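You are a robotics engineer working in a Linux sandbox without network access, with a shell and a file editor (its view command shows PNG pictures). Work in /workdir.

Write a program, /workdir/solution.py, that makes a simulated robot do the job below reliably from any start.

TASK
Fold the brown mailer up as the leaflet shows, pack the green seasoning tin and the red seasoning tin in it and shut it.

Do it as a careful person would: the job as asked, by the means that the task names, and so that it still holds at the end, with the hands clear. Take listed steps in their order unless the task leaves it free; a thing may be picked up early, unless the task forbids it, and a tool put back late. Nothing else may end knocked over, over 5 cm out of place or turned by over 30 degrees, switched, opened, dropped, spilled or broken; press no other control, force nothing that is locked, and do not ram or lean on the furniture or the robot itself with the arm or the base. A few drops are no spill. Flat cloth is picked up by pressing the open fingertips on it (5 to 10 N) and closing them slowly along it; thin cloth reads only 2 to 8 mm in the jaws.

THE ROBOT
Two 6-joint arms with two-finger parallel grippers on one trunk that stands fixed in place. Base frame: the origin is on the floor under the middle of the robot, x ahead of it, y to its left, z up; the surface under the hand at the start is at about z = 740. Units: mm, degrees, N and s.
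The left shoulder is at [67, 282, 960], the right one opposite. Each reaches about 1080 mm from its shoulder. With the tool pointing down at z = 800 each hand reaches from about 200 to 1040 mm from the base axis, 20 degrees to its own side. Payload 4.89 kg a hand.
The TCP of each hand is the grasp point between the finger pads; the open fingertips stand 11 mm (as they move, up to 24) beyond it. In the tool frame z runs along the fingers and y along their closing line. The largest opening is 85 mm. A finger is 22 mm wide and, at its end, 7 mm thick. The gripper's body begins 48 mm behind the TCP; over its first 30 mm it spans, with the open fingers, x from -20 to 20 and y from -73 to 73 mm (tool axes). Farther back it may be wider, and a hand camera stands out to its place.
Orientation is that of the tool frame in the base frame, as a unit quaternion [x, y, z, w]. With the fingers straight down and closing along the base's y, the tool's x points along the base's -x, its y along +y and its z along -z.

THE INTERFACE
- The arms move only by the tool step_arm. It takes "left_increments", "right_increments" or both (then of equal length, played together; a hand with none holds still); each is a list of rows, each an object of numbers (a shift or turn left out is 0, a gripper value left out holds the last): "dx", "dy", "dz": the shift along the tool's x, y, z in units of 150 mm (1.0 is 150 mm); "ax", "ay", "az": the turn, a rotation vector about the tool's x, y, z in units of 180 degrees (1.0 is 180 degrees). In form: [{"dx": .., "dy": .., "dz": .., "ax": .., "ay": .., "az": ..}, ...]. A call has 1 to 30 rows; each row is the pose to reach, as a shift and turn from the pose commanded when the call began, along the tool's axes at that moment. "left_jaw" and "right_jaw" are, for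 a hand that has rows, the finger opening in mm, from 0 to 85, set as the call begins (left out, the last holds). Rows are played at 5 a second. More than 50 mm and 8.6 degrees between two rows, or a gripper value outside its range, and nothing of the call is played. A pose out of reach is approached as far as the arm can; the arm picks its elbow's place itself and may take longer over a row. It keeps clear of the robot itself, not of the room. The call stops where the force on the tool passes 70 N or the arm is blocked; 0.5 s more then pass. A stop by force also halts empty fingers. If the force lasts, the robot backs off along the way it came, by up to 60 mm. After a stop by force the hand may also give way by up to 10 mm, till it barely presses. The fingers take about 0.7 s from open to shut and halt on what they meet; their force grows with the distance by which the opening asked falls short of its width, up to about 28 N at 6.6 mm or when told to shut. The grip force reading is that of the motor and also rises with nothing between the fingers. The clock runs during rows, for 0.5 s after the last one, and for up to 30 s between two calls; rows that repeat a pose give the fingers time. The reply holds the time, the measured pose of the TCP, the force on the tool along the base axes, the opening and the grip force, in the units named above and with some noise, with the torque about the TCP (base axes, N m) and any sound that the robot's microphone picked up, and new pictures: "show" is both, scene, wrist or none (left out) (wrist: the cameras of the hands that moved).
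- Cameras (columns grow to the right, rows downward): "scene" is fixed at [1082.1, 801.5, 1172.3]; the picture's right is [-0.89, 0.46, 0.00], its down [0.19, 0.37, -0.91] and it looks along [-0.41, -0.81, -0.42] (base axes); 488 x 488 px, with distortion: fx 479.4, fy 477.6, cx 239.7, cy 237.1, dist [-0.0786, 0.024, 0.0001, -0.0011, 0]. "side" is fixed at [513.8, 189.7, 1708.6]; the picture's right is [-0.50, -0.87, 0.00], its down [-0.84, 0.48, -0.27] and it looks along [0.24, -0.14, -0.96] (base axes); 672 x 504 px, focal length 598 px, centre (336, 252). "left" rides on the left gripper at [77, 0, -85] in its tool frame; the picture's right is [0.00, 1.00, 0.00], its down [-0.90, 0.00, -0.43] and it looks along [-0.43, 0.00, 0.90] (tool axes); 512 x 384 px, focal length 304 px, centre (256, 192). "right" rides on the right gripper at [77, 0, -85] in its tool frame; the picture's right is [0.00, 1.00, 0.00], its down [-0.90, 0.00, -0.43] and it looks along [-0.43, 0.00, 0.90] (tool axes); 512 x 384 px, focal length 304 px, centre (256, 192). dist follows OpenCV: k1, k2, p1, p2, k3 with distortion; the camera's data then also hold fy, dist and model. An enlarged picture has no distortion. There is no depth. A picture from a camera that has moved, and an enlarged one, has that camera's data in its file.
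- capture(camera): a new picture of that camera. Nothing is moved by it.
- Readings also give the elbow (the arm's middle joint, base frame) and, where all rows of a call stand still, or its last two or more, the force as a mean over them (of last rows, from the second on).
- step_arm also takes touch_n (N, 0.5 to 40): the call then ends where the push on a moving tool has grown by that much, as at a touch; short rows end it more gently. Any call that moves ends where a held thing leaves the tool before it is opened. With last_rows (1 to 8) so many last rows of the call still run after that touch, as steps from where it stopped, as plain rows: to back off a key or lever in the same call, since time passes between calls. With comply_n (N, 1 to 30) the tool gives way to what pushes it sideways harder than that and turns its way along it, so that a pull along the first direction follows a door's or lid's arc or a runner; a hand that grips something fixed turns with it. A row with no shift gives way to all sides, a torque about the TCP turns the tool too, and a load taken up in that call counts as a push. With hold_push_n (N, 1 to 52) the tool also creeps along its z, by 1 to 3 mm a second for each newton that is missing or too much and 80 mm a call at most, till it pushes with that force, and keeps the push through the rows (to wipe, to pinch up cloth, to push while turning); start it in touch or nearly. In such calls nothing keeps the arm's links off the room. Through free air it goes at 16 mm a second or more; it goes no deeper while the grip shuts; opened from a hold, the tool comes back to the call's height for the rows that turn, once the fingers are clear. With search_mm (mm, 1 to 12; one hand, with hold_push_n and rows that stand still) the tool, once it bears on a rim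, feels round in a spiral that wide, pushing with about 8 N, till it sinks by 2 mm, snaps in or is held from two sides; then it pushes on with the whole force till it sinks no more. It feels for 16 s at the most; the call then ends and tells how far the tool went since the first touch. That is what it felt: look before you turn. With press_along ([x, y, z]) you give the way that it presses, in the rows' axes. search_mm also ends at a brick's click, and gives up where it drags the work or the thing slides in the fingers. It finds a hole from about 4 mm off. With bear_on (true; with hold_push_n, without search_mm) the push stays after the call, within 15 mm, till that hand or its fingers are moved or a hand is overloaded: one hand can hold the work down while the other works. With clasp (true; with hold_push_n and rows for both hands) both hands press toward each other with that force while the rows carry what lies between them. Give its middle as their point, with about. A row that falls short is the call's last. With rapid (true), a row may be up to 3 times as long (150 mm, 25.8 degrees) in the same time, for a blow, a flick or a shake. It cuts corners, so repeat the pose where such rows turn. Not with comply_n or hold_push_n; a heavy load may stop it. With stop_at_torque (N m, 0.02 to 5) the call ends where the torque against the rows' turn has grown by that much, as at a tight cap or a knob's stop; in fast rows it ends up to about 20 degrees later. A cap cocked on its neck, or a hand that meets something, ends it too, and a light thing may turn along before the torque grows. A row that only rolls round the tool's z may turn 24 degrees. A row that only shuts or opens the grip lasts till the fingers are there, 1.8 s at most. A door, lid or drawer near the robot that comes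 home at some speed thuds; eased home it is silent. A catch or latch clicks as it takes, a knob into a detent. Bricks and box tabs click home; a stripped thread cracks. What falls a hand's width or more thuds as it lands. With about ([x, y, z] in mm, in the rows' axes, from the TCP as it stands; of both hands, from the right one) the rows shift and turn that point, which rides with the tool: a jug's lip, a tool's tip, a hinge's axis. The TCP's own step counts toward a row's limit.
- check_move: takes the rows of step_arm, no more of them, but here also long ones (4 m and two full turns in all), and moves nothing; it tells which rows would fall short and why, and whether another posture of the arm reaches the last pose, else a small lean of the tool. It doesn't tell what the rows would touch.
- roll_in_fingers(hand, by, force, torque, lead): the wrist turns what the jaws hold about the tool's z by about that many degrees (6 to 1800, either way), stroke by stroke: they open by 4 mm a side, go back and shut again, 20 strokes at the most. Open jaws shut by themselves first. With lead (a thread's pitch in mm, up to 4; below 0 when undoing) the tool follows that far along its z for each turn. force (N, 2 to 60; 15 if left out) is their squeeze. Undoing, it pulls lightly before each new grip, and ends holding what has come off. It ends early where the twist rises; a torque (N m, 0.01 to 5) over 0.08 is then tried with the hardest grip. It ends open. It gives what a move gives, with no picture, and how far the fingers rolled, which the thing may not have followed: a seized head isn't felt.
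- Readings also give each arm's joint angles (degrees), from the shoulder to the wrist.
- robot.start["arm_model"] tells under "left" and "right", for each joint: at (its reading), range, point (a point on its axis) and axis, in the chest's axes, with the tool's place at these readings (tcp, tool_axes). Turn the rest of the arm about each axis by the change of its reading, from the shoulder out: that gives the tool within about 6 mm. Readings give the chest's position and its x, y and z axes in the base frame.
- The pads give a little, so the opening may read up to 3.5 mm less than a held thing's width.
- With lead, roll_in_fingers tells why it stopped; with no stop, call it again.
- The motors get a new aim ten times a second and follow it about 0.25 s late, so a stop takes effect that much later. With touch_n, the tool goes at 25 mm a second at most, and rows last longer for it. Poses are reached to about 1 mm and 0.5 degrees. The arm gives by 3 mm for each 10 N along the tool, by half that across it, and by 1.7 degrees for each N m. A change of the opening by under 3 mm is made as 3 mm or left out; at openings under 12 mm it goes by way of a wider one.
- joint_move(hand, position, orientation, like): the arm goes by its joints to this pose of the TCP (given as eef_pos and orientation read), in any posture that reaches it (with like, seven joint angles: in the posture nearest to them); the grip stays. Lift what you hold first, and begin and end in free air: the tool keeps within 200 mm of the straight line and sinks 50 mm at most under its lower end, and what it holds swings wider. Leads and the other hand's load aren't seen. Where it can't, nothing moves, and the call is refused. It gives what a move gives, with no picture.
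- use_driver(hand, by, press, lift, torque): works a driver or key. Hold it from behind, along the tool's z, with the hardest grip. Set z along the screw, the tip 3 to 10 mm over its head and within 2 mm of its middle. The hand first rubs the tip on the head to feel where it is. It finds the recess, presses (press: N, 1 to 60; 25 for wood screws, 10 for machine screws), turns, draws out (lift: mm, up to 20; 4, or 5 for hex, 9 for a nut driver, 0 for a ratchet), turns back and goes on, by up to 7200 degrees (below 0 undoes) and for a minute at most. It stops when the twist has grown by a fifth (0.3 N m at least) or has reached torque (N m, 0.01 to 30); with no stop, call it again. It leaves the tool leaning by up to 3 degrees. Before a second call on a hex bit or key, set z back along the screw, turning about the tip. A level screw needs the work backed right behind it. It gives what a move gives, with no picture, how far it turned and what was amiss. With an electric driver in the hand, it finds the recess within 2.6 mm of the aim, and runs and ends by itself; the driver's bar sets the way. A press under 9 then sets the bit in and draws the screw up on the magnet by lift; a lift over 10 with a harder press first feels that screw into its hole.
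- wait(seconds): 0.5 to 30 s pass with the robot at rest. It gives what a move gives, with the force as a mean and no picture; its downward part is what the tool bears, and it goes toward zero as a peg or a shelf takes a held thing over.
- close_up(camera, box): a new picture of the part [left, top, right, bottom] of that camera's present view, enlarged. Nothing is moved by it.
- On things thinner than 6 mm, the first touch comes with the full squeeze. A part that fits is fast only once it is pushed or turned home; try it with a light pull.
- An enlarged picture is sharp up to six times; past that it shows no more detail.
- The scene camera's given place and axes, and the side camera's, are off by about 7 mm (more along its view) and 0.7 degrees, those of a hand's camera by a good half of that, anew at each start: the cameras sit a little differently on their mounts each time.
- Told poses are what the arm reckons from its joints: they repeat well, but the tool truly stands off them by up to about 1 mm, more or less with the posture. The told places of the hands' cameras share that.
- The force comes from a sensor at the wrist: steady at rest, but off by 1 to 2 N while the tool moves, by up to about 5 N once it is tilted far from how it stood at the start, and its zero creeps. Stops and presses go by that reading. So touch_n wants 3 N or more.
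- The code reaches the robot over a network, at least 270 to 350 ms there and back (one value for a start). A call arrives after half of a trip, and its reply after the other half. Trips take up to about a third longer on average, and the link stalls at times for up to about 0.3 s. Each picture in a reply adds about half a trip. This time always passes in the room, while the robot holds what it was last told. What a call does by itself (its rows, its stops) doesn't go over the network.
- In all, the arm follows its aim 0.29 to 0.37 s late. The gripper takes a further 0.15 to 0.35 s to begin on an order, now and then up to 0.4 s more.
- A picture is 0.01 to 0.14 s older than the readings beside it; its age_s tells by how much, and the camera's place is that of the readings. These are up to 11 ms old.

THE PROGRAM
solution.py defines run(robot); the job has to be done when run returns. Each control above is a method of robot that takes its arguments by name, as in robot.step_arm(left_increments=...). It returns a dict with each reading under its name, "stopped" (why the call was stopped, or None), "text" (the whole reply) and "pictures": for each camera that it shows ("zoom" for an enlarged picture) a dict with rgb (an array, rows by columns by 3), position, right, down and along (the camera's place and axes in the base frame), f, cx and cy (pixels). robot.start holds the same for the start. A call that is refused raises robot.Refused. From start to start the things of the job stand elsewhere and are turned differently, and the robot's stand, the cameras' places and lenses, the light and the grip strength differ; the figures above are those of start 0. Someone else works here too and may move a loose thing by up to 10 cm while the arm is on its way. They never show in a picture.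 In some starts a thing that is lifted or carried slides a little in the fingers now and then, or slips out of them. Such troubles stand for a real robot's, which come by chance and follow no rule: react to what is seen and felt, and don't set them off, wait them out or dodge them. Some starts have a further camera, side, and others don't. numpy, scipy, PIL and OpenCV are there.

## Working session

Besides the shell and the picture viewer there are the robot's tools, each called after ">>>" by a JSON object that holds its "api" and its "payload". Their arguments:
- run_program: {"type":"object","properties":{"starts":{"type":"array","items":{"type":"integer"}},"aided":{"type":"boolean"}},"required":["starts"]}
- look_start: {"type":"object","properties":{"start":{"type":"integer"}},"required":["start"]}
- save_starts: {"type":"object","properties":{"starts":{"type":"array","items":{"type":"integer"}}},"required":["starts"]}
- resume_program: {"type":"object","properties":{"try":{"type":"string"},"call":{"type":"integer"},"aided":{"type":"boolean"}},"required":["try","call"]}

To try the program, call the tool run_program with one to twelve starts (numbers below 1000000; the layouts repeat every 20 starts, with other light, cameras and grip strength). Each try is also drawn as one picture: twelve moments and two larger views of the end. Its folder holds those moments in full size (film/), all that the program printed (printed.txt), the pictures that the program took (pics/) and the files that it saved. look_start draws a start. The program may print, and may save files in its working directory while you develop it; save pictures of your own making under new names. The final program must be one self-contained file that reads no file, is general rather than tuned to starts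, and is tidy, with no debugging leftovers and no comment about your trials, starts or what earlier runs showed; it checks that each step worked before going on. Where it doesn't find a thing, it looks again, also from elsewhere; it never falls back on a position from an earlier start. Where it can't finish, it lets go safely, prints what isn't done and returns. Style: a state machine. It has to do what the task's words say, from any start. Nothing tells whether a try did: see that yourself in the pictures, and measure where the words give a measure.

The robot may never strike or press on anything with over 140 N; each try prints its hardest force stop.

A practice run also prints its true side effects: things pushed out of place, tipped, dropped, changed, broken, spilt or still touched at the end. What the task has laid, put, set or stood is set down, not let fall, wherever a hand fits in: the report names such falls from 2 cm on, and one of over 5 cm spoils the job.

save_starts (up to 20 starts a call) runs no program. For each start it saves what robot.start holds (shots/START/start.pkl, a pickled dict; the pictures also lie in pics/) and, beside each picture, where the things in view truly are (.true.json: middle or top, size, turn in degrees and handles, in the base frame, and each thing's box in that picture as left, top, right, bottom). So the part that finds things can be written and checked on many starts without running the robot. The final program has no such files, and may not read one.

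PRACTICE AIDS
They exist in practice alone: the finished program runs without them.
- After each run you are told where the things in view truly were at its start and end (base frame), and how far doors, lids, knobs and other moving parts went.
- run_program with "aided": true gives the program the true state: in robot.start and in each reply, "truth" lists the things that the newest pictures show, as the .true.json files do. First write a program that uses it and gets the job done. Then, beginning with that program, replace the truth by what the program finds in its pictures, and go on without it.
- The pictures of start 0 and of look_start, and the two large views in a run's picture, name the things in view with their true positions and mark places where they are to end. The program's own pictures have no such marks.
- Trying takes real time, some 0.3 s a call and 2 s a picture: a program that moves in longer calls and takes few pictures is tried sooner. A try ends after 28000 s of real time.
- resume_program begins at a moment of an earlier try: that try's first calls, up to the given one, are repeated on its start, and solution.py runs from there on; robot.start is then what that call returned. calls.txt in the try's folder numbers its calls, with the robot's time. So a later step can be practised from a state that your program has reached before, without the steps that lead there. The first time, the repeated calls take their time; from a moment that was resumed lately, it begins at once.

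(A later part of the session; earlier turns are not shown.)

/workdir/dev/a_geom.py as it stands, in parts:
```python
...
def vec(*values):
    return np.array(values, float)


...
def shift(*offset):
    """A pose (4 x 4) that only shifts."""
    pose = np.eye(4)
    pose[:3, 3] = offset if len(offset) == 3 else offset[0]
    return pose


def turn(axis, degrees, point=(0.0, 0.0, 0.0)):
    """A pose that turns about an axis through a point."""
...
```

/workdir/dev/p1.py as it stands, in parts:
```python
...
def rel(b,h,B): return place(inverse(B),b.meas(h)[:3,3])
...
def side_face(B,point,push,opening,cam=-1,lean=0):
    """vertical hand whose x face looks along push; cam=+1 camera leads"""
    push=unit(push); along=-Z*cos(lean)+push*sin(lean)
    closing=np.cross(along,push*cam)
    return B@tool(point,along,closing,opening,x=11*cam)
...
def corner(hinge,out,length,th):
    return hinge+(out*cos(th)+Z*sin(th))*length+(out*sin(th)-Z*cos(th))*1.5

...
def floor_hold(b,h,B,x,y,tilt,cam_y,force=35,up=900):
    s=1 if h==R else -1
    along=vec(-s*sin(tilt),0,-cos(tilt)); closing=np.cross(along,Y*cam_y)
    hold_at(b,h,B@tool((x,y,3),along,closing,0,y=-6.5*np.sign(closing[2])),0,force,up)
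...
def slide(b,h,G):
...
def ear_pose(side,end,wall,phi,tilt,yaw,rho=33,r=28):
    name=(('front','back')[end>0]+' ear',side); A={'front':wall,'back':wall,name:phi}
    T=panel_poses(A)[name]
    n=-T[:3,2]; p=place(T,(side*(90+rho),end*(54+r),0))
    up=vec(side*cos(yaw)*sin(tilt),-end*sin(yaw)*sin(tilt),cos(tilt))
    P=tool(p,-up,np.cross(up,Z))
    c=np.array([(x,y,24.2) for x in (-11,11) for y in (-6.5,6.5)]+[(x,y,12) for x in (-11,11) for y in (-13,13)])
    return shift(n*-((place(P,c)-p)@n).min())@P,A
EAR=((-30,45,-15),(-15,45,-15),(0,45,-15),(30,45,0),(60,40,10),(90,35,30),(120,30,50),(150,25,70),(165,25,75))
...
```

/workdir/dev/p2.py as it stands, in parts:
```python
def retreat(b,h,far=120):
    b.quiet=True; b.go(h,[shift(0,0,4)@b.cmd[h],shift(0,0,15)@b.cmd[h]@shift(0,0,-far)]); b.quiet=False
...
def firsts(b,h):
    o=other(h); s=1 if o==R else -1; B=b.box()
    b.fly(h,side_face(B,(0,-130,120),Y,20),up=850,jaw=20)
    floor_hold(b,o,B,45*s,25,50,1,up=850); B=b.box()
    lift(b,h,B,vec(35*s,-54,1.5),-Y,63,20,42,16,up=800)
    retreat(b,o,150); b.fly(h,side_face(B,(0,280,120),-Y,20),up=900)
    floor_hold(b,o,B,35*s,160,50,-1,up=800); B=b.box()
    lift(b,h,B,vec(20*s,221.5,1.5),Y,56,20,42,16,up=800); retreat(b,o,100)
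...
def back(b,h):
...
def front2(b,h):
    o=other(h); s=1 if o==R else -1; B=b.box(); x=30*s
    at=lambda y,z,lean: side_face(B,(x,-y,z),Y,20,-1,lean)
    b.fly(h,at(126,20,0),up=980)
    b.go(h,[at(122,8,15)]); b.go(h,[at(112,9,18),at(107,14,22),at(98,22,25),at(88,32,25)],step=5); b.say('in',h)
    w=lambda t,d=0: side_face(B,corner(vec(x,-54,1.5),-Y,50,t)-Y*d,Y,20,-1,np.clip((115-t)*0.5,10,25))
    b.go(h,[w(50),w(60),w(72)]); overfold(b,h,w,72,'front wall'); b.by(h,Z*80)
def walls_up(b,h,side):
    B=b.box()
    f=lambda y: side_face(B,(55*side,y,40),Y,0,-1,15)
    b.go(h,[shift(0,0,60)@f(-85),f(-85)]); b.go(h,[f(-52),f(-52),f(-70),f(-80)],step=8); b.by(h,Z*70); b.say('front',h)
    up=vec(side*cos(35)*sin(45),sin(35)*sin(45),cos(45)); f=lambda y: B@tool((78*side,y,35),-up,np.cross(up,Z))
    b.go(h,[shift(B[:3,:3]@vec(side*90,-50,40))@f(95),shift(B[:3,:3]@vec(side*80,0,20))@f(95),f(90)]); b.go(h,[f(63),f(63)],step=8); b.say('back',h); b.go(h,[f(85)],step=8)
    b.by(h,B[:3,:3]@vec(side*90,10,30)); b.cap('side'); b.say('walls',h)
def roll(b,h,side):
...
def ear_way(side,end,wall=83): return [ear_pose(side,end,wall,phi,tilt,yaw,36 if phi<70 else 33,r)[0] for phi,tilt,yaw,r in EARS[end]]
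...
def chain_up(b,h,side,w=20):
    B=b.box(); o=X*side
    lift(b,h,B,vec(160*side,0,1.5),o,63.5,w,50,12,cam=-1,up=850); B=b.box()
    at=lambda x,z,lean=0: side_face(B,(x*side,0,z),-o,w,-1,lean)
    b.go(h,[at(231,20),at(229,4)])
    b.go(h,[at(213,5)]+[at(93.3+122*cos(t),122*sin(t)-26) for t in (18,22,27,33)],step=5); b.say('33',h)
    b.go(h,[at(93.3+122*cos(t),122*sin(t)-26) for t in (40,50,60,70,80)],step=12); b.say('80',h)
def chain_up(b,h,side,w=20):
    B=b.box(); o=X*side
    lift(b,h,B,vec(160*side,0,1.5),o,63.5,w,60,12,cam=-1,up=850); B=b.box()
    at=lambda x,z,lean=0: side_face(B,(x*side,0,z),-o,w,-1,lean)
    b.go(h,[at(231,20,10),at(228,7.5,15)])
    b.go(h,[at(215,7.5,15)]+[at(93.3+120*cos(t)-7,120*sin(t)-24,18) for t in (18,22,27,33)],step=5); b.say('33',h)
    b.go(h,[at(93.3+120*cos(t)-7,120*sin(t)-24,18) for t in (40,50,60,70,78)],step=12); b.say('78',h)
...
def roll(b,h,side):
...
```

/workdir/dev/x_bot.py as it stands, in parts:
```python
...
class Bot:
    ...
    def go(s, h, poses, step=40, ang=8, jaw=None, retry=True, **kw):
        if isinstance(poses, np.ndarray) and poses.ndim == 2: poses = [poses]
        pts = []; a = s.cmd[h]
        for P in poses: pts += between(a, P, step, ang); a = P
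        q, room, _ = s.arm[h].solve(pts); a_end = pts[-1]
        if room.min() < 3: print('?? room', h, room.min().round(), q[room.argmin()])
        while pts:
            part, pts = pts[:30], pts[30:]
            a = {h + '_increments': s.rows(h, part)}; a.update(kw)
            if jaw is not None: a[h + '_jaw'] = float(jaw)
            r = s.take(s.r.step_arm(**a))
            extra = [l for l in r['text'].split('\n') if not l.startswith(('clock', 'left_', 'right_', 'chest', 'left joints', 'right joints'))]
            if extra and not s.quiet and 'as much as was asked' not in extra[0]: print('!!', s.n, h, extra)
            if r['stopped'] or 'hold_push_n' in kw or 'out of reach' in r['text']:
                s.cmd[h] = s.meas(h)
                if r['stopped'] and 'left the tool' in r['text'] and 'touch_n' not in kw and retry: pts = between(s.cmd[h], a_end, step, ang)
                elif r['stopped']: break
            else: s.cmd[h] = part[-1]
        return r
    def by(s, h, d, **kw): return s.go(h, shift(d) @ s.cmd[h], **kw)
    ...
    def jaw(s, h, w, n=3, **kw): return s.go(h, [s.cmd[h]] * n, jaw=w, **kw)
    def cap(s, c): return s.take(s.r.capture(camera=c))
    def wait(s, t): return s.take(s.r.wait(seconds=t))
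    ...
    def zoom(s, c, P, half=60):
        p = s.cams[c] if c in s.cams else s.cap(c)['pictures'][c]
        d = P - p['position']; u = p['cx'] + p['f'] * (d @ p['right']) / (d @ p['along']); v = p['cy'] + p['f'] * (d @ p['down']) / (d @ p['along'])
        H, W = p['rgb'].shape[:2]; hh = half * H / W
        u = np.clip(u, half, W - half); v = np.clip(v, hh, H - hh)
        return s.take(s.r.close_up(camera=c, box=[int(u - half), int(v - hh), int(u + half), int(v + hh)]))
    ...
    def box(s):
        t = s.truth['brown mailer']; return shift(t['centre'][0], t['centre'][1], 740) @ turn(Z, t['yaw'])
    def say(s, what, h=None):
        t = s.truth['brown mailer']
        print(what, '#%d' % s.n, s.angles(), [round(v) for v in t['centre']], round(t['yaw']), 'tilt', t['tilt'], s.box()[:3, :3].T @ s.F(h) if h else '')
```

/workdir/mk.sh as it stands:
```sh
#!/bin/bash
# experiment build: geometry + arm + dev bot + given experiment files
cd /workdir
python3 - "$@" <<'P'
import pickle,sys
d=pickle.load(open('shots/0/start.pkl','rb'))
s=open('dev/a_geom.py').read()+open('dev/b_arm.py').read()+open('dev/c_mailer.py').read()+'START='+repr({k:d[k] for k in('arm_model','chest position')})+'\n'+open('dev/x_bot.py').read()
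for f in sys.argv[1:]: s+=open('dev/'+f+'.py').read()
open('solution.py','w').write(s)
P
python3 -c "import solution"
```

View /workdir/runs/037_start11/pics/170_zoom.png

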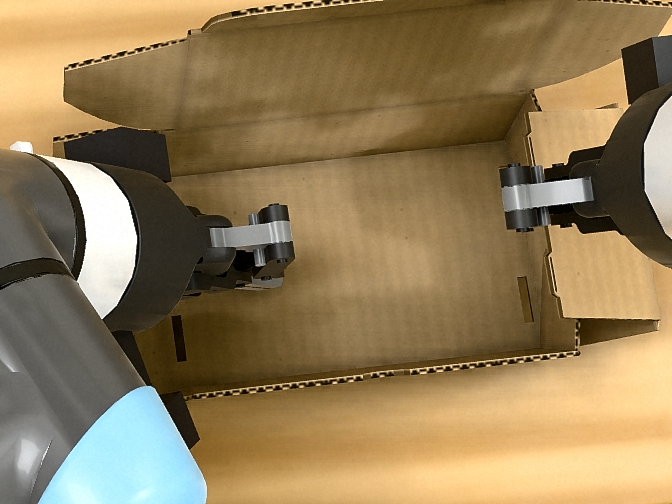

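```bash
cd /workdir && cat runs/037_start11/printed.txt; ls runs/037_start11/film; ls pics | head; ls tmp | head -50
```

```text
off #7 bawa=83 frwa=85 Lbaea=-10 Lfrea=-10 Rinwa=2 Rwato=16 [555, -111, 741] -135 tilt 0 
33 #9 bawa=83 frwa=85 Lbaea=-10 Lfrea=-10 Rbaea=78 Rfrea=80 Rinwa=10 Rouwa=12 Rwato=31 [557, -109, 741] -135 tilt 0 [ 0.5  0.1 -0.4]
78 #10 bawa=80 frwa=82 Lbaea=-10 Lfrea=-10 Rbaea=82 Rfrea=83 Rinwa=13 Rouwa=60 Rwato=39 [557, -109, 741] -135 tilt 0 [1.3 0.4 0.7]
twist #11 bawa=79 frwa=82 Lbaea=-10 Lfrea=-10 Rbaea=86 Rfrea=86 Rinwa=8 Rouwa=76 Rwato=27 [557, -109, 741] -135 tilt 0 [1.3 0.8 0.1]
open #13 bawa=79 frwa=82 Lbaea=-10 Lfrea=-10 Rbaea=96 Rfrea=98 Rinwa=12 Rouwa=91 Rwato=40 [557, -109, 741] -135 tilt 0 [2.1 0.4 0.7]
43 80 #14 bawa=79 frwa=82 Lbaea=-10 Lfrea=-10 Rbaea=96 Rfrea=98 Rinwa=14 Rouwa=91 Rwato=61 [557, -110, 741] -135 tilt 0 [1.8 0.6 0.7]
40 68 #15 bawa=79 frwa=82 Lbaea=-10 Lfrea=-10 Rbaea=96 Rfrea=95 Rinwa=21 Rouwa=91 Rwato=68 [557, -110, 741] -135 tilt 0 [1.8 1.1 1.6]
!! 16 right ['stopped in row 4 (right hand): the held thing left the tool; the commanded pose is now the measured one']
46 52 #17 bawa=80 frwa=81 Lbaea=-10 Lfrea=-10 Rbaea=97 Rfrea=93 Rinwa=36 Rouwa=90 Rwato=75 [557, -110, 741] -135 tilt 0 [-0.1  0.1  1.8]
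!! 18 right ['stopped in row 3 (right hand): the held thing left the tool; the commanded pose is now the measured one']
58 38 #19 bawa=80 frwa=82 Lbaea=-10 Lfrea=-10 Rbaea=94 Rfrea=92 Rinwa=62 Rouwa=90 Rwato=73 [557, -110, 741] -135 tilt 0 [ 0.3 -1.7  1.8]
72 30 #20 bawa=80 frwa=82 Lbaea=-10 Lfrea=-10 Rbaea=90 Rfrea=89 Rinwa=87 Rouwa=89 Rwato=71 [557, -110, 741] -135 tilt 0 [0.4 0.1 4. ]
shut #21 bawa=80 frwa=82 Lbaea=-10 Lfrea=-10 Rbaea=90 Rfrea=90 Rinwa=111 Rouwa=90 Rwato=69 [557, -110, 741] -135 tilt 0 [ 2.2 -1.3  6. ]
9.1 19.2
free #24 bawa=81 frwa=82 Lbaea=-10 Lfrea=-10 Rbaea=79 Rfrea=80 Rinwa=59 Rwato=41 [557, -110, 741] -135 tilt 0 
00_247s.png
01_261s.png
02_261s.png
03_275s.png
04_292s.png
05_292s.png
06_311s.png
07_311s.png
08_329s.png
09_348s.png
10_348s.png
11_349s.png
g2.py
grid.py
m.png
o1.png
o2.png
ortho.py
s0.png
scene.png
side.png
t1.py
tab.py
tab2.py
tab3.py
```

```bash
cd /workdir && cat > dev/e30.py <<'E'
def run(robot):
    b=Bot(robot); b.cap('side'); B=b.box()
    for k in range(4):
        r=b.by(R,-Z*3,step=1); b.say('down',R); print(b.last['right_grip_width'], rel(b,R,B))
    b.jaw(R,40); b.quiet=True; b.by(R,Z*100); b.quiet=False; b.cap('side'); b.say('free'); b.zoom('side',B[:3,3]+Z*30,100)
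E
./mk.sh p1 p2 e30
```

```text
(no output)
```

>>> {"api": "resume_program", "payload": {"try": "037_start11", "call": 127, "aided": true}}

```text
start 11: the program ran to its end; ended at 356 s after 9 calls; force stops 0; side effects: tin board was pushed out of place; gift box is still touched; picture: runs/038_start11/film.png
truly, at the start (base frame, mm): brown mailer middle [760.0, 51.0, 741.0], turned -156.0 degrees; seasoning tin middle [537.0, -138.0, 756.0], turned -166.0 degrees; brown mailer inside top [762.0, 47.0, 743.0], turned -156.0 degrees; seasoning tin middle [562.0, -235.0, 756.0], turned -166.0 degrees; brown mailer front wall middle [726.0, 129.0, 741.0], turned to 0.0 degrees (shut 90.0, open 0.0); prep board middle [550.0, -187.0, 743.0], turned -166.0 degrees; brown mailer left front ear middle [831.0, 173.0, 741.0], turned to -0.0 degrees (shut 90.0, open 0.0); brown mailer right front ear middle [622.0, 83.0, 741.0], turned to -0.0 degrees (shut 90.0, open 0.0); brown mailer left outer wall middle [875.0, 101.0, 741.0], turned to -0.0 degrees (shut 90.0, open 0.0); brown mailer right lid wing middle [731.0, -147.0, 741.0], turned to 0.0 degrees (shut 90.0, open 0.0); brown mailer right outer wall middle [645.0, 1.0, 741.0], turned to -0.0 degrees (shut 90.0, open 0.0); brown mailer left wall top middle [907.0, 115.0, 741.0], turned to 0.0 degrees (shut 90.0, open 0.0); brown mailer right wall top middle [613.0, -13.0, 741.0], turned to 0.0 degrees (shut 90.0, open 0.0); brown mailer right back ear middle [689.0, -72.0, 741.0], turned to 0.0 degrees (shut 90.0, open 0.0); brown mailer left inner wall middle [938.0, 128.0, 741.0], turned to 0.0 degrees (shut 90.0, open 0.0); brown mailer right inner wall middle [582.0, -27.0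, 741.0], turned to 0.0 degrees (shut 90.0, open 0.0)
truly, at the end (base frame, mm): brown mailer middle [557.0, -110.0, 741.0], turned -135.0 degrees; seasoning tin middle [693.0, -543.0, 756.0], turned -165.0 degrees; brown mailer inside top [560.0, -112.0, 743.0], turned -135.0 degrees; seasoning tin middle [718.0, -640.0, 756.0], turned -165.0 degrees; brown mailer right inner wall middle [484.0, -182.0, 809.0], turned to 65.6 degrees (shut 90.0, open 0.0); brown mailer left outer wall middle [646.0, -22.0, 742.0], turned to 0.0 degrees (shut 90.0, open 0.0); brown mailer back wall middle [598.0, -151.0, 773.0], turned to 81.8 degrees (shut 90.0, open 0.0); brown mailer front wall middle [516.0, -68.0, 772.0], turned to 81.9 degrees (shut 90.0, open 0.0); brown mailer right lid wing middle [533.0, -234.0, 856.0], turned to 0.6 degrees (shut 90.0, open 0.0); brown mailer left back ear middle [682.0, -74.0, 771.0], turned to -9.6 degrees (shut 90.0, open 0.0); brown mailer left front ear middle [594.0, 14.0, 771.0], turned to -9.7 degrees (shut 90.0, open 0.0); brown mailer right wall top middle [463.0, -203.0, 794.0], turned to 40.7 degrees (shut 90.0, open 0.0); brown mailer left wall top middle [671.0, 3.0, 742.0], turned to 1.1 degrees (shut 90.0, open 0.0); brown mailer right front ear middle [466.0, -151.0, 775.0], turned to 80.2 degrees (shut 90.0, open 0.0); brown mailer right back ear middle [515.0, -201.0, 775.0], turned to 80.1 degrees (shut 90.0, open 0.0); brown mailer right outer wall middle [477.0, -189.0, 766.0], turned to 51.6 degrees (shut 90.0, open 0.0)
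truly, parts that move: brown mailer front wall turns from 90 (shut) to 0 (open) degrees: 0 at the start, 0 to 147.8 on the way, 81.9 at the end; brown mailer left front ear turns from 90 (shut) to 0 (open) degrees: -0 at the start, -22.3 to 0.1 on the way, -9.7 at the end; brown mailer right front ear turns from 90 (shut) to 0 (open) degrees: -0 at the start, -22 to 152.6 on the way, 80.2 at the end; brown mailer left outer wall turns from 90 (shut) to 0 (open) degrees: -0 at the start, -0.1 to 0.7 on the way, 0 at the end; brown mailer right lid wing turns from 90 (shut) to 0 (open) degrees: 0 at the start, 0 to 0.6 on the way, 0.6 at the end; brown mailer right outer wall turns from 90 (shut) to 0 (open) degrees: -0 at the start, -0 to 91.5 on the way, 51.6 at the end; brown mailer left wall top turns from 90 (shut) to 0 (open) degrees: 0 at the start, 0 to 1.3 on the way, 1.1 at the end; brown mailer right wall top turns from 90 (shut) to 0 (open) degrees: 0 at the start, 0 to 74.8 on the way, 40.7 at the end
down #2 bawa=81 frwa=82 Lbaea=-10 Lfrea=-10 Rbaea=90 Rfrea=90 Rinwa=112 Rouwa=90 Rwato=68 [557, -110, 741] -135 tilt 0 [ 4.1 -1.1 11.1]
9.1 [89.7 -4.4 53.2]
down #3 bawa=82 frwa=82 Lbaea=-10 Lfrea=-10 Rbaea=90 Rfrea=90 Rinwa=112 Rouwa=90 Rwato=68 [557, -110, 741] -135 tilt 0 [ 6.  -1.5 19. ]
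9.1 [89.5 -4.4 53.2]
down #4 bawa=82 frwa=82 Lbaea=-10 Lfrea=-10 Rbaea=90 Rfrea=90 Rinwa=112 Rouwa=90 Rwato=68 [557, -110, 741] -135 tilt 0 [ 4.7 -3.4 25.7]
9.1 [89.5 -4.4 53.1]
down #5 bawa=82 frwa=82 Lbaea=-10 Lfrea=-10 Rbaea=90 Rfrea=90 Rinwa=111 Rouwa=90 Rwato=69 [557, -110, 741] -135 tilt 0 [ 5.2 -3.  28.4]
9.1 [89.4 -4.2 51.3]
free #8 bawa=82 frwa=82 Lbaea=-10 Lfrea=-10 Rbaea=80 Rfrea=80 Rinwa=66 Rouwa=52 Rwato=41 [557, -110, 741] -135 tilt 0
```

```bash
cd /workdir && cut -c1-170 runs/034_start11/printed.txt; echo; cut -c1-170 runs/033_start11/printed.txt | tail -22; echo; cut -c1-190 runs/036_start11/printed.txt
```

```text
slid #6  [543, -115, 742] -136 tilt 0 
off #18 frwa=18 [547, -118, 741] -136 tilt 0 
off #30 frwa=18 tufl=18 [548, -115, 742] -136 tilt 0 
?? room left -14.0 [ 19.7  84.2   0.   56.7  46.7 -37.4]
?? room left -0.0 [ 21.2  87.    0.   61.3  46.6 -34.9]
135 #37 bawa=125 frwa=18 Lbaea=-3 li=9 tufl=24 [550, -113, 742] -135 tilt 0 [-1.1  0.9  0.6]
off #39 bawa=58 frwa=18 tufl=20 [550, -113, 742] -135 tilt 0 [-1.1  1.5  0.6]
over #41 bawa=146 frwa=18 Lbaea=-18 Rbaea=-16 tufl=20 [550, -113, 741] -135 tilt 0 [ 3.7 15.9 26.4]
free #44 bawa=74 frwa=18 Lbaea=-8 Rbaea=-8 tufl=20 [550, -113, 742] -135 tilt 0 
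over #45 bawa=147 frwa=18 Lbaea=-21 Rbaea=-20 tufl=20 [550, -113, 741] -135 tilt 0 [ 3.5 13.7 26.8]
free #47 bawa=80 frwa=18 Lbaea=-9 Rbaea=-9 tufl=20 [550, -113, 742] -135 tilt 0 
over #48 bawa=147 frwa=18 Lbaea=-21 Rbaea=-21 tufl=20 [550, -113, 741] -135 tilt 0 [ 3.  14.6 25. ]
free #51 bawa=83 frwa=18 Lbaea=-10 Rbaea=-10 tufl=20 [550, -113, 742] -135 tilt 0 
in #56 bawa=83 frwa=46 Lbaea=-10 [552, -114, 742] -135 tilt 0 [ 2.1 -6.9  0.5]
over #58 bawa=83 frwa=146 Lbaea=-10 Lfrea=-19 Rbaea=-10 Rfrea=-17 [552, -114, 741] -135 tilt 0 [  4.3 -15.9  26. ]
free #61 bawa=83 frwa=77 Lbaea=-10 Lfrea=-8 Rfrea=-8 tufl=20 [552, -114, 742] -135 tilt 0 
over #62 bawa=83 frwa=148 Lbaea=-10 Lfrea=-22 Rbaea=-10 Rfrea=-21 [552, -114, 741] -135 tilt 0 [  2.6 -14.6  23.8]
free #65 bawa=83 frwa=82 Lbaea=-10 Lfrea=-9 Rfrea=-9 tufl=20 [553, -114, 742] -135 tilt 0 
over #66 bawa=83 frwa=148 Lbaea=-10 Lfrea=-22 Rbaea=-10 Rfrea=-22 [553, -114, 741] -135 tilt 0 [  3.2 -14.6  25.2]
free #69 bawa=83 frwa=85 Lbaea=-10 Lfrea=-10 Rfrea=-10 tufl=20 [553, -114, 742] -135 tilt 0 

over #3 frwa=150 Lfrea=-38 Rfrea=-38 [522, -145, 741] -135 tilt 0 [ -0.6 -11.   10.2]
free #4 frwa=82 Lfrea=-18 Rfrea=-18 [522, -145, 741] -135 tilt 0 
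over #6 frwa=151 Lfrea=-42 Rfrea=-42 [522, -145, 741] -135 tilt 0 [ 0.1 -9.2  9.2]
free #7 frwa=86 Lfrea=-19 Rfrea=-19 [522, -145, 741] -135 tilt 0 
over #9 frwa=160 Lfrea=-73 Rfrea=-73 [522, -145, 741] -135 tilt 0 [ 0.1 -8.6 11.6]
free #10 frwa=90 Lfrea=-35 Rfrea=-35 [522, -145, 741] -135 tilt 0 
over #12 frwa=162 Lfrea=-79 Rfrea=-79 [522, -145, 741] -135 tilt 0 [  0.6 -17.7  27. ]
!! 13 left ['stopped in row 5 (left hand): the held thing left the tool; the commanded pose is now the measured one']
free #14 frwa=93 Lfrea=-40 Rfrea=-40 [522, -145, 741] -135 tilt 0 

ear #3 bawa=71 frwa=85 Lbaea=-10 Lfrea=-10 Rbaea=149 Rfrea=-10 [554, -111, 741] -135 tilt 0 [ 1.8 -1.6  0. ]
ear #6 bawa=71 frwa=74 Lbaea=-10 Lfrea=-10 Rbaea=78 Rfrea=153 [554, -111, 741] -135 tilt 0 [0.6 1.5 0. ]
ears #8 bawa=71 frwa=73 Lbaea=-10 Lfrea=-10 Rbaea=78 Rfrea=80 [554, -111, 741] -135 tilt 0 [ 0.   1.  -0.1]
front #11 bawa=71 frwa=85 Lbaea=-10 Lfrea=-10 Rbaea=78 Rfrea=80 [554, -111, 741] -135 tilt 0 [ 0.1 -0.3 -0.2]
back #13 bawa=90 frwa=85 Lbaea=-10 Lfrea=-10 li=-2 Rbaea=78 Rfrea=80 [554, -112, 741] -135 tilt 0 [-1.3  6.1 -0.1]
walls #16 bawa=83 frwa=85 Lbaea=-10 Lfrea=-10 Rbaea=78 [554, -112, 741] -135 tilt 0 [-0.3  1.3 -0.2]
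off #22 bawa=83 frwa=85 Lbaea=-10 Lfrea=-10 Rwato=11 [555, -111, 741] -135 tilt 0 
33 #24 bawa=83 frwa=85 Lbaea=-10 Lfrea=-10 Rbaea=78 Rfrea=80 Rinwa=16 Rwato=36 [559, -108, 741] -135 tilt 0 [2.8 0.1 0.9]
80 #25 bawa=83 frwa=84 Lbaea=-10 Lfrea=-10 Rbaea=78 Rfrea=80 Rinwa=16 Rouwa=43 Rwato=58 [559, -108, 741] -135 tilt 0 [ 0.8 -0.8  1.3]
twist #26 bawa=79 frwa=82 Lbaea=-10 Lfrea=-10 Rbaea=82 Rfrea=84 Rinwa=12 Rouwa=64 Rwato=57 [559, -108, 741] -135 tilt 0 [ 1.6 -1.1  0.4]
open #28 bawa=78 frwa=81 Lbaea=-10 Lfrea=-10 Rbaea=85 Rfrea=86 Rinwa=12 Rouwa=76 Rwato=71 [559, -108, 741] -135 tilt 0 [ 0.6 -0.1  1.1]
55 78 #29 bawa=78 frwa=81 Lbaea=-10 Lfrea=-10 Rbaea=86 Rfrea=87 Rinwa=13 Rouwa=78 Rwato=78 [559, -108, 741] -135 tilt 0 [0.5 0.2 1.3]
54 66 #30 bawa=78 frwa=81 Lbaea=-10 Lfrea=-10 Rbaea=87 Rfrea=87 Rinwa=26 Rouwa=80 Rwato=76 [559, -108, 741] -135 tilt 0 [-0.5 -1.3  4.5]
58 54 #31 bawa=78 frwa=81 Lbaea=-10 Lfrea=-10 Rbaea=92 Rfrea=88 Rinwa=30 Rouwa=82 Rwato=73 [559, -108, 741] -135 tilt 0 [ 2.8  0.1 29.4]
```

```bash
cd /workdir && cat > dev/e31.py <<'E'
def run(robot):
    b=Bot(robot); b.cap('side'); B=b.box(); h=R; x=-30; b.say('begin')
    w=lambda t,d=0: side_face(B,corner(vec(x,-54,1.5),-Y,50,t)-Y*d,Y,20,-1,np.clip((115-t)*0.5,10,25))
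    b.go(h,[w(72,12)])
    for peak,t in ((158,12),(158,0),(172,0),(172,12)):
        b.go(h,[w(t) for t in list(np.linspace(82,peak,8))+[peak]*2],step=12); b.say('over',h)
        if t: b.wait(t); b.say('held',h)
        b.quiet=True; b.go(h,[w(t) for t in np.linspace(150,72,7)]+[w(72,12)],step=12); b.quiet=False; b.cap('side'); b.say('free')
E
./mk.sh p1 p2 e31; tail -3 runs/034_start11/calls.txt
```

```text
83 231.8 s capture
84 233.5 s step_arm
85 233.8 s close_up
```

>>> {"api": "resume_program", "payload": {"try": "034_start11", "call": 84, "aided": true}}

```text
start 11: the program ran to its end; ended at 291 s after 17 calls; force stops 0; side effects: tin board was pushed out of place; gift box left side is still touched; picture: runs/039_start11/film.png
truly, at the start (base frame, mm): brown mailer middle [760.0, 51.0, 741.0], turned -156.0 degrees; seasoning tin middle [537.0, -138.0, 756.0], turned -166.0 degrees; brown mailer inside top [762.0, 47.0, 743.0], turned -156.0 degrees; seasoning tin middle [562.0, -235.0, 756.0], turned -166.0 degrees; brown mailer front wall middle [726.0, 129.0, 741.0], turned to 0.0 degrees (shut 90.0, open 0.0); prep board middle [550.0, -187.0, 743.0], turned -166.0 degrees; brown mailer left front ear middle [831.0, 173.0, 741.0], turned to -0.0 degrees (shut 90.0, open 0.0); brown mailer right front ear middle [622.0, 83.0, 741.0], turned to -0.0 degrees (shut 90.0, open 0.0); brown mailer left outer wall middle [875.0, 101.0, 741.0], turned to -0.0 degrees (shut 90.0, open 0.0); brown mailer right lid wing middle [731.0, -147.0, 741.0], turned to 0.0 degrees (shut 90.0, open 0.0); brown mailer right outer wall middle [645.0, 1.0, 741.0], turned to -0.0 degrees (shut 90.0, open 0.0); brown mailer left wall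 top middle [907.0, 115.0, 741.0], turned to 0.0 degrees (shut 90.0, open 0.0); brown mailer right wall top middle [613.0, -13.0, 741.0], turned to 0.0 degrees (shut 90.0, open 0.0); brown mailer right back ear middle [689.0, -72.0, 741.0], turned to 0.0 degrees (shut 90.0, open 0.0); brown mailer left inner wall middle [938.0, 128.0, 741.0], turned to 0.0 degrees (shut 90.0, open 0.0); brown mailer right inner wall middle [582.0, -27.0, 741.0], turned to 0.0 degrees (shut 90.0, open 0.0)
truly, at the end (base frame, mm): brown mailer middle [553.0, -114.0, 742.0], turned -135.0 degrees; seasoning tin middle [693.0, -543.0, 756.0], turned -165.0 degrees; brown mailer inside top [556.0, -117.0, 743.0], turned -135.0 degrees; seasoning tin middle [718.0, -640.0, 756.0], turned -165.0 degrees; brown mailer left wall top middle [665.0, 0.0, 742.0], turned to 1.3 degrees (shut 90.0, open 0.0); brown mailer left outer wall middle [641.0, -25.0, 741.0], turned to -0.1 degrees (shut 90.0, open 0.0); brown mailer left inner wall middle [689.0, 24.0, 742.0], turned to -0.0 degrees (shut 90.0, open 0.0); brown mailer front wall middle [518.0, -79.0, 772.0], turned to 97.5 degrees (shut 90.0, open 0.0); brown mailer left back ear middle [677.0, -76.0, 771.0], turned to -9.7 degrees (shut 90.0, open 0.0); brown mailer left front ear middle [581.0, 9.0, 774.0], turned to -44.5 degrees (shut 90.0, open 0.0); brown mailer left lid wing middle [674.0, -86.0, 856.0], turned to 0.1 degrees (shut 90.0, open 0.0); brown mailer right front ear middle [431.0, -143.0, 774.0], turned to -44.5 degrees (shut 90.0, open 0.0); brown mailer back wall middle [594.0, -154.0, 773.0], turned to 83.2 degrees (shut 90.0, open 0.0); brown mailer lid middle [600.0, -161.0, 856.0], turned to 1.4 degrees (shut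 90.0, open 0.0); brown mailer right outer wall middle [465.0, -203.0, 742.0], turned to 0.1 degrees (shut 90.0, open 0.0); brown mailer tuck flap middle [599.0, -159.0, 935.0], turned to 19.7 degrees (shut 90.0, open 0.0)
truly, parts that move: brown mailer front wall turns from 90 (shut) to 0 (open) degrees: 0 at the start, 0 to 162.6 on the way, 97.5 at the end; brown mailer left front ear turns from 90 (shut) to 0 (open) degrees: -0 at the start, -77.9 to 0.1 on the way, -44.5 at the end; brown mailer right front ear turns from 90 (shut) to 0 (open) degrees: -0 at the start, -77.9 to 0.1 on the way, -44.5 at the end; brown mailer left outer wall turns from 90 (shut) to 0 (open) degrees: -0 at the start, -0.1 to 0.7 on the way, -0.1 at the end; brown mailer right lid wing turns from 90 (shut) to 0 (open) degrees: 0 at the start, 0 to 0 on the way, 0 at the end; brown mailer right outer wall turns from 90 (shut) to 0 (open) degrees: -0 at the start, -0 to 0.1 on the way, 0.1 at the end; brown mailer left wall top turns from 90 (shut) to 0 (open) degrees: 0 at the start, 0 to 1.3 on the way, 1.3 at the end; brown mailer right wall top turns from 90 (shut) to 0 (open) degrees: 0 at the start, 0 to 0.1 on the way, 0 at the end
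begin #1 bawa=83 frwa=85 Lbaea=-10 Lfrea=-10 Rfrea=-10 tufl=20 [553, -114, 742] -135 tilt 0 
over #3 bawa=83 frwa=147 Lbaea=-10 Lfrea=-22 Rbaea=-10 Rfrea=-21 [553, -114, 741] -135 tilt 0 [  2.  -14.1  17.7]
held #4 bawa=83 frwa=154 Lbaea=-10 Lfrea=-51 Rbaea=-10 Rfrea=-51 [553, -114, 741] -135 tilt 0 [ 1.2 -5.3  6.5]
free #6 bawa=83 frwa=92 Lbaea=-10 Lfrea=-27 Rfrea=-27 tufl=20 [553, -114, 742] -135 tilt 0 
over #7 bawa=83 frwa=151 Lbaea=-10 Lfrea=-35 Rbaea=-10 Rfrea=-35 [553, -114, 741] -135 tilt 0 [ 1.2 -9.  13.1]
free #9 bawa=83 frwa=92 Lbaea=-10 Lfrea=-27 Rfrea=-27 tufl=20 [553, -114, 742] -135 tilt 0 
over #10 bawa=83 frwa=156 Lbaea=-10 Lfrea=-46 Rbaea=-10 Rfrea=-46 [553, -114, 741] -135 tilt 0 [  4.8 -14.4  29.3]
free #13 bawa=83 frwa=93 Lbaea=-10 Lfrea=-29 Rfrea=-29 tufl=20 [553, -114, 742] -135 tilt 0 
over #14 bawa=83 frwa=156 Lbaea=-10 Lfrea=-49 Rbaea=-10 Rfrea=-49 [553, -114, 741] -135 tilt 0 [  4.2 -13.9  28.4]
held #15 bawa=83 frwa=163 Lbaea=-10 Lfrea=-78 Rbaea=-10 Rfrea=-78 [553, -114, 741] -135 tilt 0 [ 3.  -7.8 18.7]
free #17 bawa=83 frwa=98 Lbaea=-10 Lfrea=-44 Rfrea=-44 tufl=20 [553, -114, 742] -135 tilt 0
```

```bash
cd /workdir
for n in 034 035 036; do sed -n '/^def run(robot)/,$p' runs/${n}_start11/solution.py; done
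```

```text
def run(robot):
    b=Bot(robot); b.cap('side')
    slide(b,L,shift(545,-120,740)@turn(Z,-135)); b.by(L,Z*100+Y*150+X*100)
    firsts(b,R); back(b,R); front2(b,R); b.zoom('side',b.box()[:3,3]+Z*30,110)
def run(robot):
    b=Bot(robot); b.cap('side'); B=b.box()
    retreat(b,L,100); floor_hold(b,L,B,-45,0,38,-1,up=880)
    b.go(R,B@shift(150,0,130)@ear_pose(1,1,83,*EAR[0])[0]@np.eye(4)@shift(0,0,0) if 0 else B@shift(70,-100,100)@ear_pose(1,1,83,*EAR[0])[0])
    ears(b,R,1); walls_up(b,R,1); chain_up(b,R,1); roll(b,R,1)
def run(robot):
    b=Bot(robot); b.cap('side')
    ears(b,R,1); walls_up(b,R,1); chain_up(b,R,1); roll(b,R,1)
```

```bash
cd /workdir && cat >> dev/p2.py <<'E'
def overfold(b,h,at,low,name):
    peak=156
    b.go(h,[at(t) for t in list(np.linspace(low+10,peak,8))+[peak]*2],step=12); b.wait(14); b.say('held',h)
    b.quiet=True; b.go(h,[at(t) for t in np.linspace(150,low,7)]+[at(low,12)],step=12); b.quiet=False; b.cap('side'); b.say('free')
EARS={1:((-48,42,-45,17),(-25,42,-45,17),(5,42,-38,17),(30,40,-20,17),(60,37,5,19),(90,33,30,23),(120,28,50,27),(145,25,68,29),(162,25,72,29)),
      -1:((-48,30,-80,17),(-25,30,-80,17),(5,30,-70,17),(30,30,-50,17),(60,28,-25,19),(90,25,0,23),(120,23,15,28),(145,22,20,30),(165,22,22,30))}
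def ears(b,h,side,wall=88):
    B=b.box(); way=[B@P for P in ear_way(side,1,wall)]
    b.go(h,[shift(B[:3,:3]@vec(side*70,-110,90))@way[0],shift(B[:3,:3]@vec(side*70,10,50))@way[0],way[0]],jaw=0)
    b.go(h,way[1:]+way[-1:],step=12,ang=7); b.wait(12); b.say('ear',h)
    b.go(h,way[-2:5:-1]+[shift(B[:3,:3]@vec(side*15,0,60))@way[6]],step=15,ang=8)
    way=[B@P for P in ear_way(side,-1,wall)]
    b.go(h,[shift(0,0,80)@way[3],shift(0,0,70)@way[0],way[0]])
    b.go(h,way[1:]+way[-1:],step=12,ang=7); b.wait(12); b.say('ear',h)
    b.go(h,way[-2:5:-1]+[shift(B[:3,:3]@vec(side*15,0,60))@way[6]],step=15); b.cap('side'); b.say('ears',h)
E
cat > dev/e32.py <<'E'
def run(robot):
    b=Bot(robot); b.cap('side')
    slide(b,L,shift(545,-120,740)@turn(Z,-135)); b.by(L,Z*100+Y*150+X*100)
    firsts(b,R); back(b,R); front2(b,R); B=b.box()
    retreat(b,L,100); floor_hold(b,L,B,-45,0,38,-1,up=880)
    b.go(R,B@shift(70,-100,100)@ear_pose(1,1,83,*EAR[0])[0])
    ears(b,R,1); walls_up(b,R,1); chain_up(b,R,1); roll(b,R,1)
E
./mk.sh p1 p2 e32
```

```text
(no output)
```

>>> {"api": "resume_program", "payload": {"try": "023_start11", "call": 14, "aided": true}}

```text
start 11: the program ran to its end; ended at 372 s after 100 calls; force stops 1, the hardest at 70 N; side effects: tin board was pushed out of place; gift box is still touched; picture: runs/040_start11/film.png
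truly, at the start (base frame, mm): brown mailer middle [760.0, 51.0, 741.0], turned -156.0 degrees; seasoning tin middle [537.0, -138.0, 756.0], turned -166.0 degrees; brown mailer inside top [762.0, 47.0, 743.0], turned -156.0 degrees; seasoning tin middle [562.0, -235.0, 756.0], turned -166.0 degrees; brown mailer front wall middle [726.0, 129.0, 741.0], turned to 0.0 degrees (shut 90.0, open 0.0); prep board middle [550.0, -187.0, 743.0], turned -166.0 degrees; brown mailer left front ear middle [831.0, 173.0, 741.0], turned to -0.0 degrees (shut 90.0, open 0.0); brown mailer right front ear middle [622.0, 83.0, 741.0], turned to -0.0 degrees (shut 90.0, open 0.0); brown mailer left outer wall middle [875.0, 101.0, 741.0], turned to -0.0 degrees (shut 90.0, open 0.0); brown mailer right lid wing middle [731.0, -147.0, 741.0], turned to 0.0 degrees (shut 90.0, open 0.0); brown mailer right outer wall middle [645.0, 1.0, 741.0], turned to -0.0 degrees (shut 90.0, open 0.0); brown mailer left wall top middle [907.0, 115.0, 741.0], turned to 0.0 degrees (shut 90.0, open 0.0); brown mailer right wall top middle [613.0, -13.0, 741.0], turned to 0.0 degrees (shut 90.0, open 0.0); brown mailer right back ear middle [689.0, -72.0, 741.0], turned to 0.0 degrees (shut 90.0, open 0.0); brown mailer left inner wall middle [938.0, 128.0, 741.0], turned to 0.0 degrees (shut 90.0, open 0.0); brown mailer right inner wall middle [582.0, -27.0, 741.0], turned to 0.0 degrees (shut 90.0, open 0.0)
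truly, at the end (base frame, mm): brown mailer middle [555.0, -112.0, 741.0], turned -143.0 degrees; seasoning tin middle [693.0, -543.0, 756.0], turned -165.0 degrees; brown mailer inside top [558.0, -115.0, 743.0], turned -143.0 degrees; seasoning tin middle [718.0, -640.0, 756.0], turned -165.0 degrees; brown mailer left outer wall middle [656.0, -38.0, 742.0], turned to 0.8 degrees (shut 90.0, open 0.0); brown mailer right lid wing middle [509.0, -224.0, 857.0], turned to -17.0 degrees (shut 90.0, open 0.0); brown mailer left front ear middle [610.0, 4.0, 771.0], turned to -12.3 degrees (shut 90.0, open 0.0); brown mailer right inner wall middle [468.0, -177.0, 816.0], turned to 61.3 degrees (shut 90.0, open 0.0); brown mailer left back ear middle [685.0, -97.0, 770.0], turned to -15.3 degrees (shut 90.0, open 0.0); brown mailer front wall middle [522.0, -68.0, 773.0], turned to 87.7 degrees (shut 90.0, open 0.0); brown mailer back wall middle [591.0, -160.0, 773.0], turned to 80.5 degrees (shut 90.0, open 0.0); brown mailer left wall top middle [684.0, -17.0, 742.0], turned to 0.8 degrees (shut 90.0, open 0.0); brown mailer tuck flap middle [575.0, -139.0, 932.0], turned to 16.1 degrees (shut 90.0, open 0.0); brown mailer right wall top middle [449.0, -192.0, 794.0], turned to 30.7 degrees (shut 90.0, open 0.0); brown mailer lid middle [588.0, -156.0, 855.0], turned to 20.0 degrees (shut 90.0, open 0.0); brown mailer left lid wing middle [675.0, -98.0, 856.0], turned to -14.9 degrees (shut 90.0, open 0.0)
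truly, parts that move: brown mailer front wall turns from 90 (shut) to 0 (open) degrees: 0 at the start, 0 to 147.6 on the way, 87.7 at the end; brown mailer left front ear turns from 90 (shut) to 0 (open) degrees: -0 at the start, -26.9 to 0.1 on the way, -12.3 at the end; brown mailer right front ear turns from 90 (shut) to 0 (open) degrees: -0 at the start, -26.9 to 153.8 on the way, 90.8 at the end; brown mailer left outer wall turns from 90 (shut) to 0 (open) degrees: -0 at the start, -0.1 to 2.3 on the way, 0.8 at the end; brown mailer right lid wing turns from 90 (shut) to 0 (open) degrees: 0 at the start, -41.3 to 0 on the way, -17 at the end; brown mailer right outer wall turns from 90 (shut) to 0 (open) degrees: -0 at the start, -0 to 91 on the way, 89.2 at the end; brown mailer left wall top turns from 90 (shut) to 0 (open) degrees: 0 at the start, 0 to 1.2 on the way, 0.8 at the end; brown mailer right wall top turns from 90 (shut) to 0 (open) degrees: 0 at the start, -0.3 to 60.6 on the way, 30.7 at the end
awa=87 frwa=88 Lbaea=-15 Lfrea=-12 li=20 Rinwa=17 Rwato=4 [550, -117, 741] -143 tilt 0 
!! 85 right ["right hand out of reach, approached as far as the arm can: row 3 (row 3: the arm would meet the robot's body; short by 5.0 mm and 2.0 degrees)", 'stops so far: 1, the hardest at 70 N']
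!! 86 right ['stops so far: 1, the hardest at 70 N']
33 #86 bawa=87 frwa=88 Lbaea=-15 Lfrea=-12 li=20 Rinwa=30 Rouwa=13 Rwato=13 [551, -116, 741] -143 tilt 0 [ 1.1  0.4 -1. ]
!! 87 right ['stops so far: 1, the hardest at 70 N']
78 #87 bawa=92 frwa=88 Lbaea=-15 Lfrea=-12 Lliwi=-37 Rbaea=89 Rinwa=5 Rliwi=-41 Rouwa=73 [557, -112, 741] -143 tilt 0 [4.9 1.3 1.3]
!! 88 right ['stops so far: 1, the hardest at 70 N']
twist #88 bawa=80 frwa=88 Lbaea=-15 Lfrea=-12 Rbaea=89 Rfrea=92 Rinwa=23 Rliwi=-17 Rouwa=78 Rwato=9 [557, -112, 741] -143 tilt 0 [ 1.5 -0.  -0.1]
!! 89 right ['stops so far: 1, the hardest at 70 N']
!! 90 right ['stops so far: 1, the hardest at 70 N']
open #90 bawa=76 frwa=88 Lbaea=-15 Lfrea=-12 Louwa=2 Rbaea=89 Rfrea=92 Rinwa=28 Rliwi=-17 Rouwa=76 Rwato=11 [556, -112, 743] -143 tilt 1 [15.5  1.6  3.6]
!! 91 right ['stops so far: 1, the hardest at 70 N']
43 80 #91 bawa=75 frwa=88 Lbaea=-15 Lfrea=-12 Rbaea=93 Rfrea=111 Rinwa=38 Rliwi=-17 Rouwa=91 Rwato=21 [556, -112, 741] -144 tilt 0 [ 6.5 -0.8  2.6]
!! 92 right ['stops so far: 1, the hardest at 70 N']
40 68 #92 bawa=75 frwa=88 Lbaea=-15 Lfrea=-12 Rbaea=94 Rfrea=111 Rinwa=42 Rliwi=-17 Rouwa=91 Rwato=37 [556, -112, 741] -144 tilt 0 [ 5.3 -0.4  4.2]
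!! 93 right ['stops so far: 1, the hardest at 70 N']
46 52 #93 bawa=76 frwa=88 Lbaea=-15 Lfrea=-12 Rbaea=97 Rfrea=110 Rinwa=48 Rliwi=-17 Rouwa=91 Rwato=61 [556, -112, 741] -144 tilt 0 [ 5.5 -0.6  7. ]
!! 94 right ['stops so far: 1, the hardest at 70 N']
58 38 #94 bawa=76 frwa=88 Lbaea=-15 Lfrea=-12 Rbaea=95 Rfrea=98 Rinwa=81 Rliwi=-17 Rouwa=91 Rwato=59 [556, -112, 741] -144 tilt 0 [11.6 -0.7 11.8]
!! 95 right ['stops so far: 1, the hardest at 70 N']
72 30 #95 bawa=76 frwa=88 Lbaea=-15 Lfrea=-12 Rbaea=89 Rfrea=92 Rinwa=100 Rliwi=-17 Rouwa=89 Rwato=53 [556, -112, 741] -143 tilt 0 [14.3 -0.8 11.7]
!! 96 right ['stops so far: 1, the hardest at 70 N']
shut #96 bawa=76 frwa=88 Lbaea=-15 Lfrea=-12 Rbaea=89 Rfrea=91 Rinwa=115 Rliwi=-17 Rouwa=90 Rwato=49 [556, -112, 741] -143 tilt 0 [ 3.7 -0.3 12.3]
17.5 21.8
!! 97 right ['stops so far: 1, the hardest at 70 N']
free #99 bawa=80 frwa=88 Lbaea=-15 Lfrea=-12 Lliwi=-15 li=20 Rinwa=61 Rliwi=-17 Rwato=31 tufl=16 [555, -112, 741] -143 tilt 0
```

```bash
cd /workdir && grep -v "^!! [0-9]* [a-z]* \['stops so far" runs/040_start11/printed.txt | cut -c1-260 | head -32; sed -i "s/'left joints', 'right joints'))\]/'left joints', 'right joints', 'stops so far'))]/" dev/x_bot.py
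```

```text
slid #6  [541, -117, 742] -136 tilt 0 
off #18 frwa=17 [545, -120, 741] -135 tilt 0 
off #30 frwa=17 tufl=18 [546, -117, 742] -135 tilt 0 
?? room left -14.0 [ 19.7  84.2   0.   56.6  46.5 -37.6]
?? room left 1.0 [ 21.2  84.8   4.3  63.7  46.3 -35. ]
135 #37 bawa=126 frwa=17 li=9 tufl=24 [548, -115, 742] -135 tilt 0 [-0.1  0.8  0.7]
off #39 bawa=59 frwa=17 tufl=20 [548, -115, 742] -135 tilt 0 [-1.3  1.3  1.5]
held #42 bawa=153 frwa=17 Lbaea=-46 Rbaea=-46 tufl=20 [547, -114, 741] -136 tilt 0 [-0.7  6.   6.8]
free #44 bawa=92 frwa=17 Lbaea=-23 Rbaea=-23 tufl=20 [548, -114, 742] -136 tilt 0 
in #49 bawa=92 frwa=44 Lbaea=-23 li=2 tufl=20 [550, -116, 742] -135 tilt 0 [ 1.  -7.2  0.7]
held #52 bawa=92 frwa=148 Lbaea=-23 Lfrea=-27 li=2 Rfrea=-27 tufl=20 [550, -116, 741] -135 tilt 0 [-0.4 -4.   7.9]
free #54 bawa=92 frwa=88 Lbaea=-23 Lfrea=-12 li=2 Rfrea=-12 tufl=20 [550, -116, 742] -135 tilt 0 
?? room right 0.0 [-19.8  -6.7 159.9 168.1  48.4 -66.1]
!! 61 right ["right hand out of reach, approached as far as the arm can: row 12 (row 12: the arm would meet the robot's body; short by 8.0 mm and 3.0 degrees)", 'stops so far: 1, the hardest at 70 N']
ear #64 bawa=76 frwa=87 Lbaea=-15 Lfrea=-12 li=25 Rbaea=149 Rfrea=-12 [550, -117, 741] -143 tilt 0 [ 1.8 -1.4 -0.3]
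ear #68 bawa=76 frwa=77 Lbaea=-15 Lfrea=-12 Rbaea=89 Rfrea=154 [550, -117, 741] -143 tilt 0 [0.5 1.5 0.5]
ears #70 bawa=76 frwa=77 Lbaea=-15 Lfrea=-12 Rbaea=89 Rfrea=92 [550, -117, 741] -143 tilt 0 [ 0.4  0.7 -0.5]
front #73 bawa=76 frwa=88 Lbaea=-15 Lfrea=-12 li=25 Rbaea=89 Rfrea=92 tufl=20 [550, -117, 741] -143 tilt 0 [-0.4 -0.4 -0.4]
back #75 bawa=91 frwa=88 Lbaea=-15 Lfrea=-12 Lliwi=-5 Rbaea=89 Rfrea=92 [550, -117, 741] -143 tilt 0 [0.1 5.4 0.7]
walls #78 bawa=87 frwa=88 Lbaea=-15 Lfrea=-12 Lliwi=-2 li=20 Rbaea=89 [550, -117, 741] -143 tilt 0 [-0.6  1.6  0. ]
off #84 bawa=87 frwa=88 Lbaea=-15 Lfrea=-12 li=20 Rinwa=17 Rwato=4 [550, -117, 741] -143 tilt 0 
!! 85 right ["right hand out of reach, approached as far as the arm can: row 3 (row 3: the arm would meet the robot's body; short by 5.0 mm and 2.0 degrees)", 'stops so far: 1, the hardest at 70 N']
33 #86 bawa=87 frwa=88 Lbaea=-15 Lfrea=-12 li=20 Rinwa=30 Rouwa=13 Rwato=13 [551, -116, 741] -143 tilt 0 [ 1.1  0.4 -1. ]
78 #87 bawa=92 frwa=88 Lbaea=-15 Lfrea=-12 Lliwi=-37 Rbaea=89 Rinwa=5 Rliwi=-41 Rouwa=73 [557, -112, 741] -143 tilt 0 [4.9 1.3 1.3]
twist #88 bawa=80 frwa=88 Lbaea=-15 Lfrea=-12 Rbaea=89 Rfrea=92 Rinwa=23 Rliwi=-17 Rouwa=78 Rwato=9 [557, -112, 741] -143 tilt 0 [ 1.5 -0.  -0.1]
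open #90 bawa=76 frwa=88 Lbaea=-15 Lfrea=-12 Louwa=2 Rbaea=89 Rfrea=92 Rinwa=28 Rliwi=-17 Rouwa=76 Rwato=11 [556, -112, 743] -143 tilt 1 [15.5  1.6  3.6]
43 80 #91 bawa=75 frwa=88 Lbaea=-15 Lfrea=-12 Rbaea=93 Rfrea=111 Rinwa=38 Rliwi=-17 Rouwa=91 Rwato=21 [556, -112, 741] -144 tilt 0 [ 6.5 -0.8  2.6]
40 68 #92 bawa=75 frwa=88 Lbaea=-15 Lfrea=-12 Rbaea=94 Rfrea=111 Rinwa=42 Rliwi=-17 Rouwa=91 Rwato=37 [556, -112, 741] -144 tilt 0 [ 5.3 -0.4  4.2]
46 52 #93 bawa=76 frwa=88 Lbaea=-15 Lfrea=-12 Rbaea=97 Rfrea=110 Rinwa=48 Rliwi=-17 Rouwa=91 Rwato=61 [556, -112, 741] -144 tilt 0 [ 5.5 -0.6  7. ]
58 38 #94 bawa=76 frwa=88 Lbaea=-15 Lfrea=-12 Rbaea=95 Rfrea=98 Rinwa=81 Rliwi=-17 Rouwa=91 Rwato=59 [556, -112, 741] -144 tilt 0 [11.6 -0.7 11.8]
72 30 #95 bawa=76 frwa=88 Lbaea=-15 Lfrea=-12 Rbaea=89 Rfrea=92 Rinwa=100 Rliwi=-17 Rouwa=89 Rwato=53 [556, -112, 741] -143 tilt 0 [14.3 -0.8 11.7]
shut #96 bawa=76 frwa=88 Lbaea=-15 Lfrea=-12 Rbaea=89 Rfrea=91 Rinwa=115 Rliwi=-17 Rouwa=90 Rwato=49 [556, -112, 741] -143 tilt 0 [ 3.7 -0.3 12.3]
```

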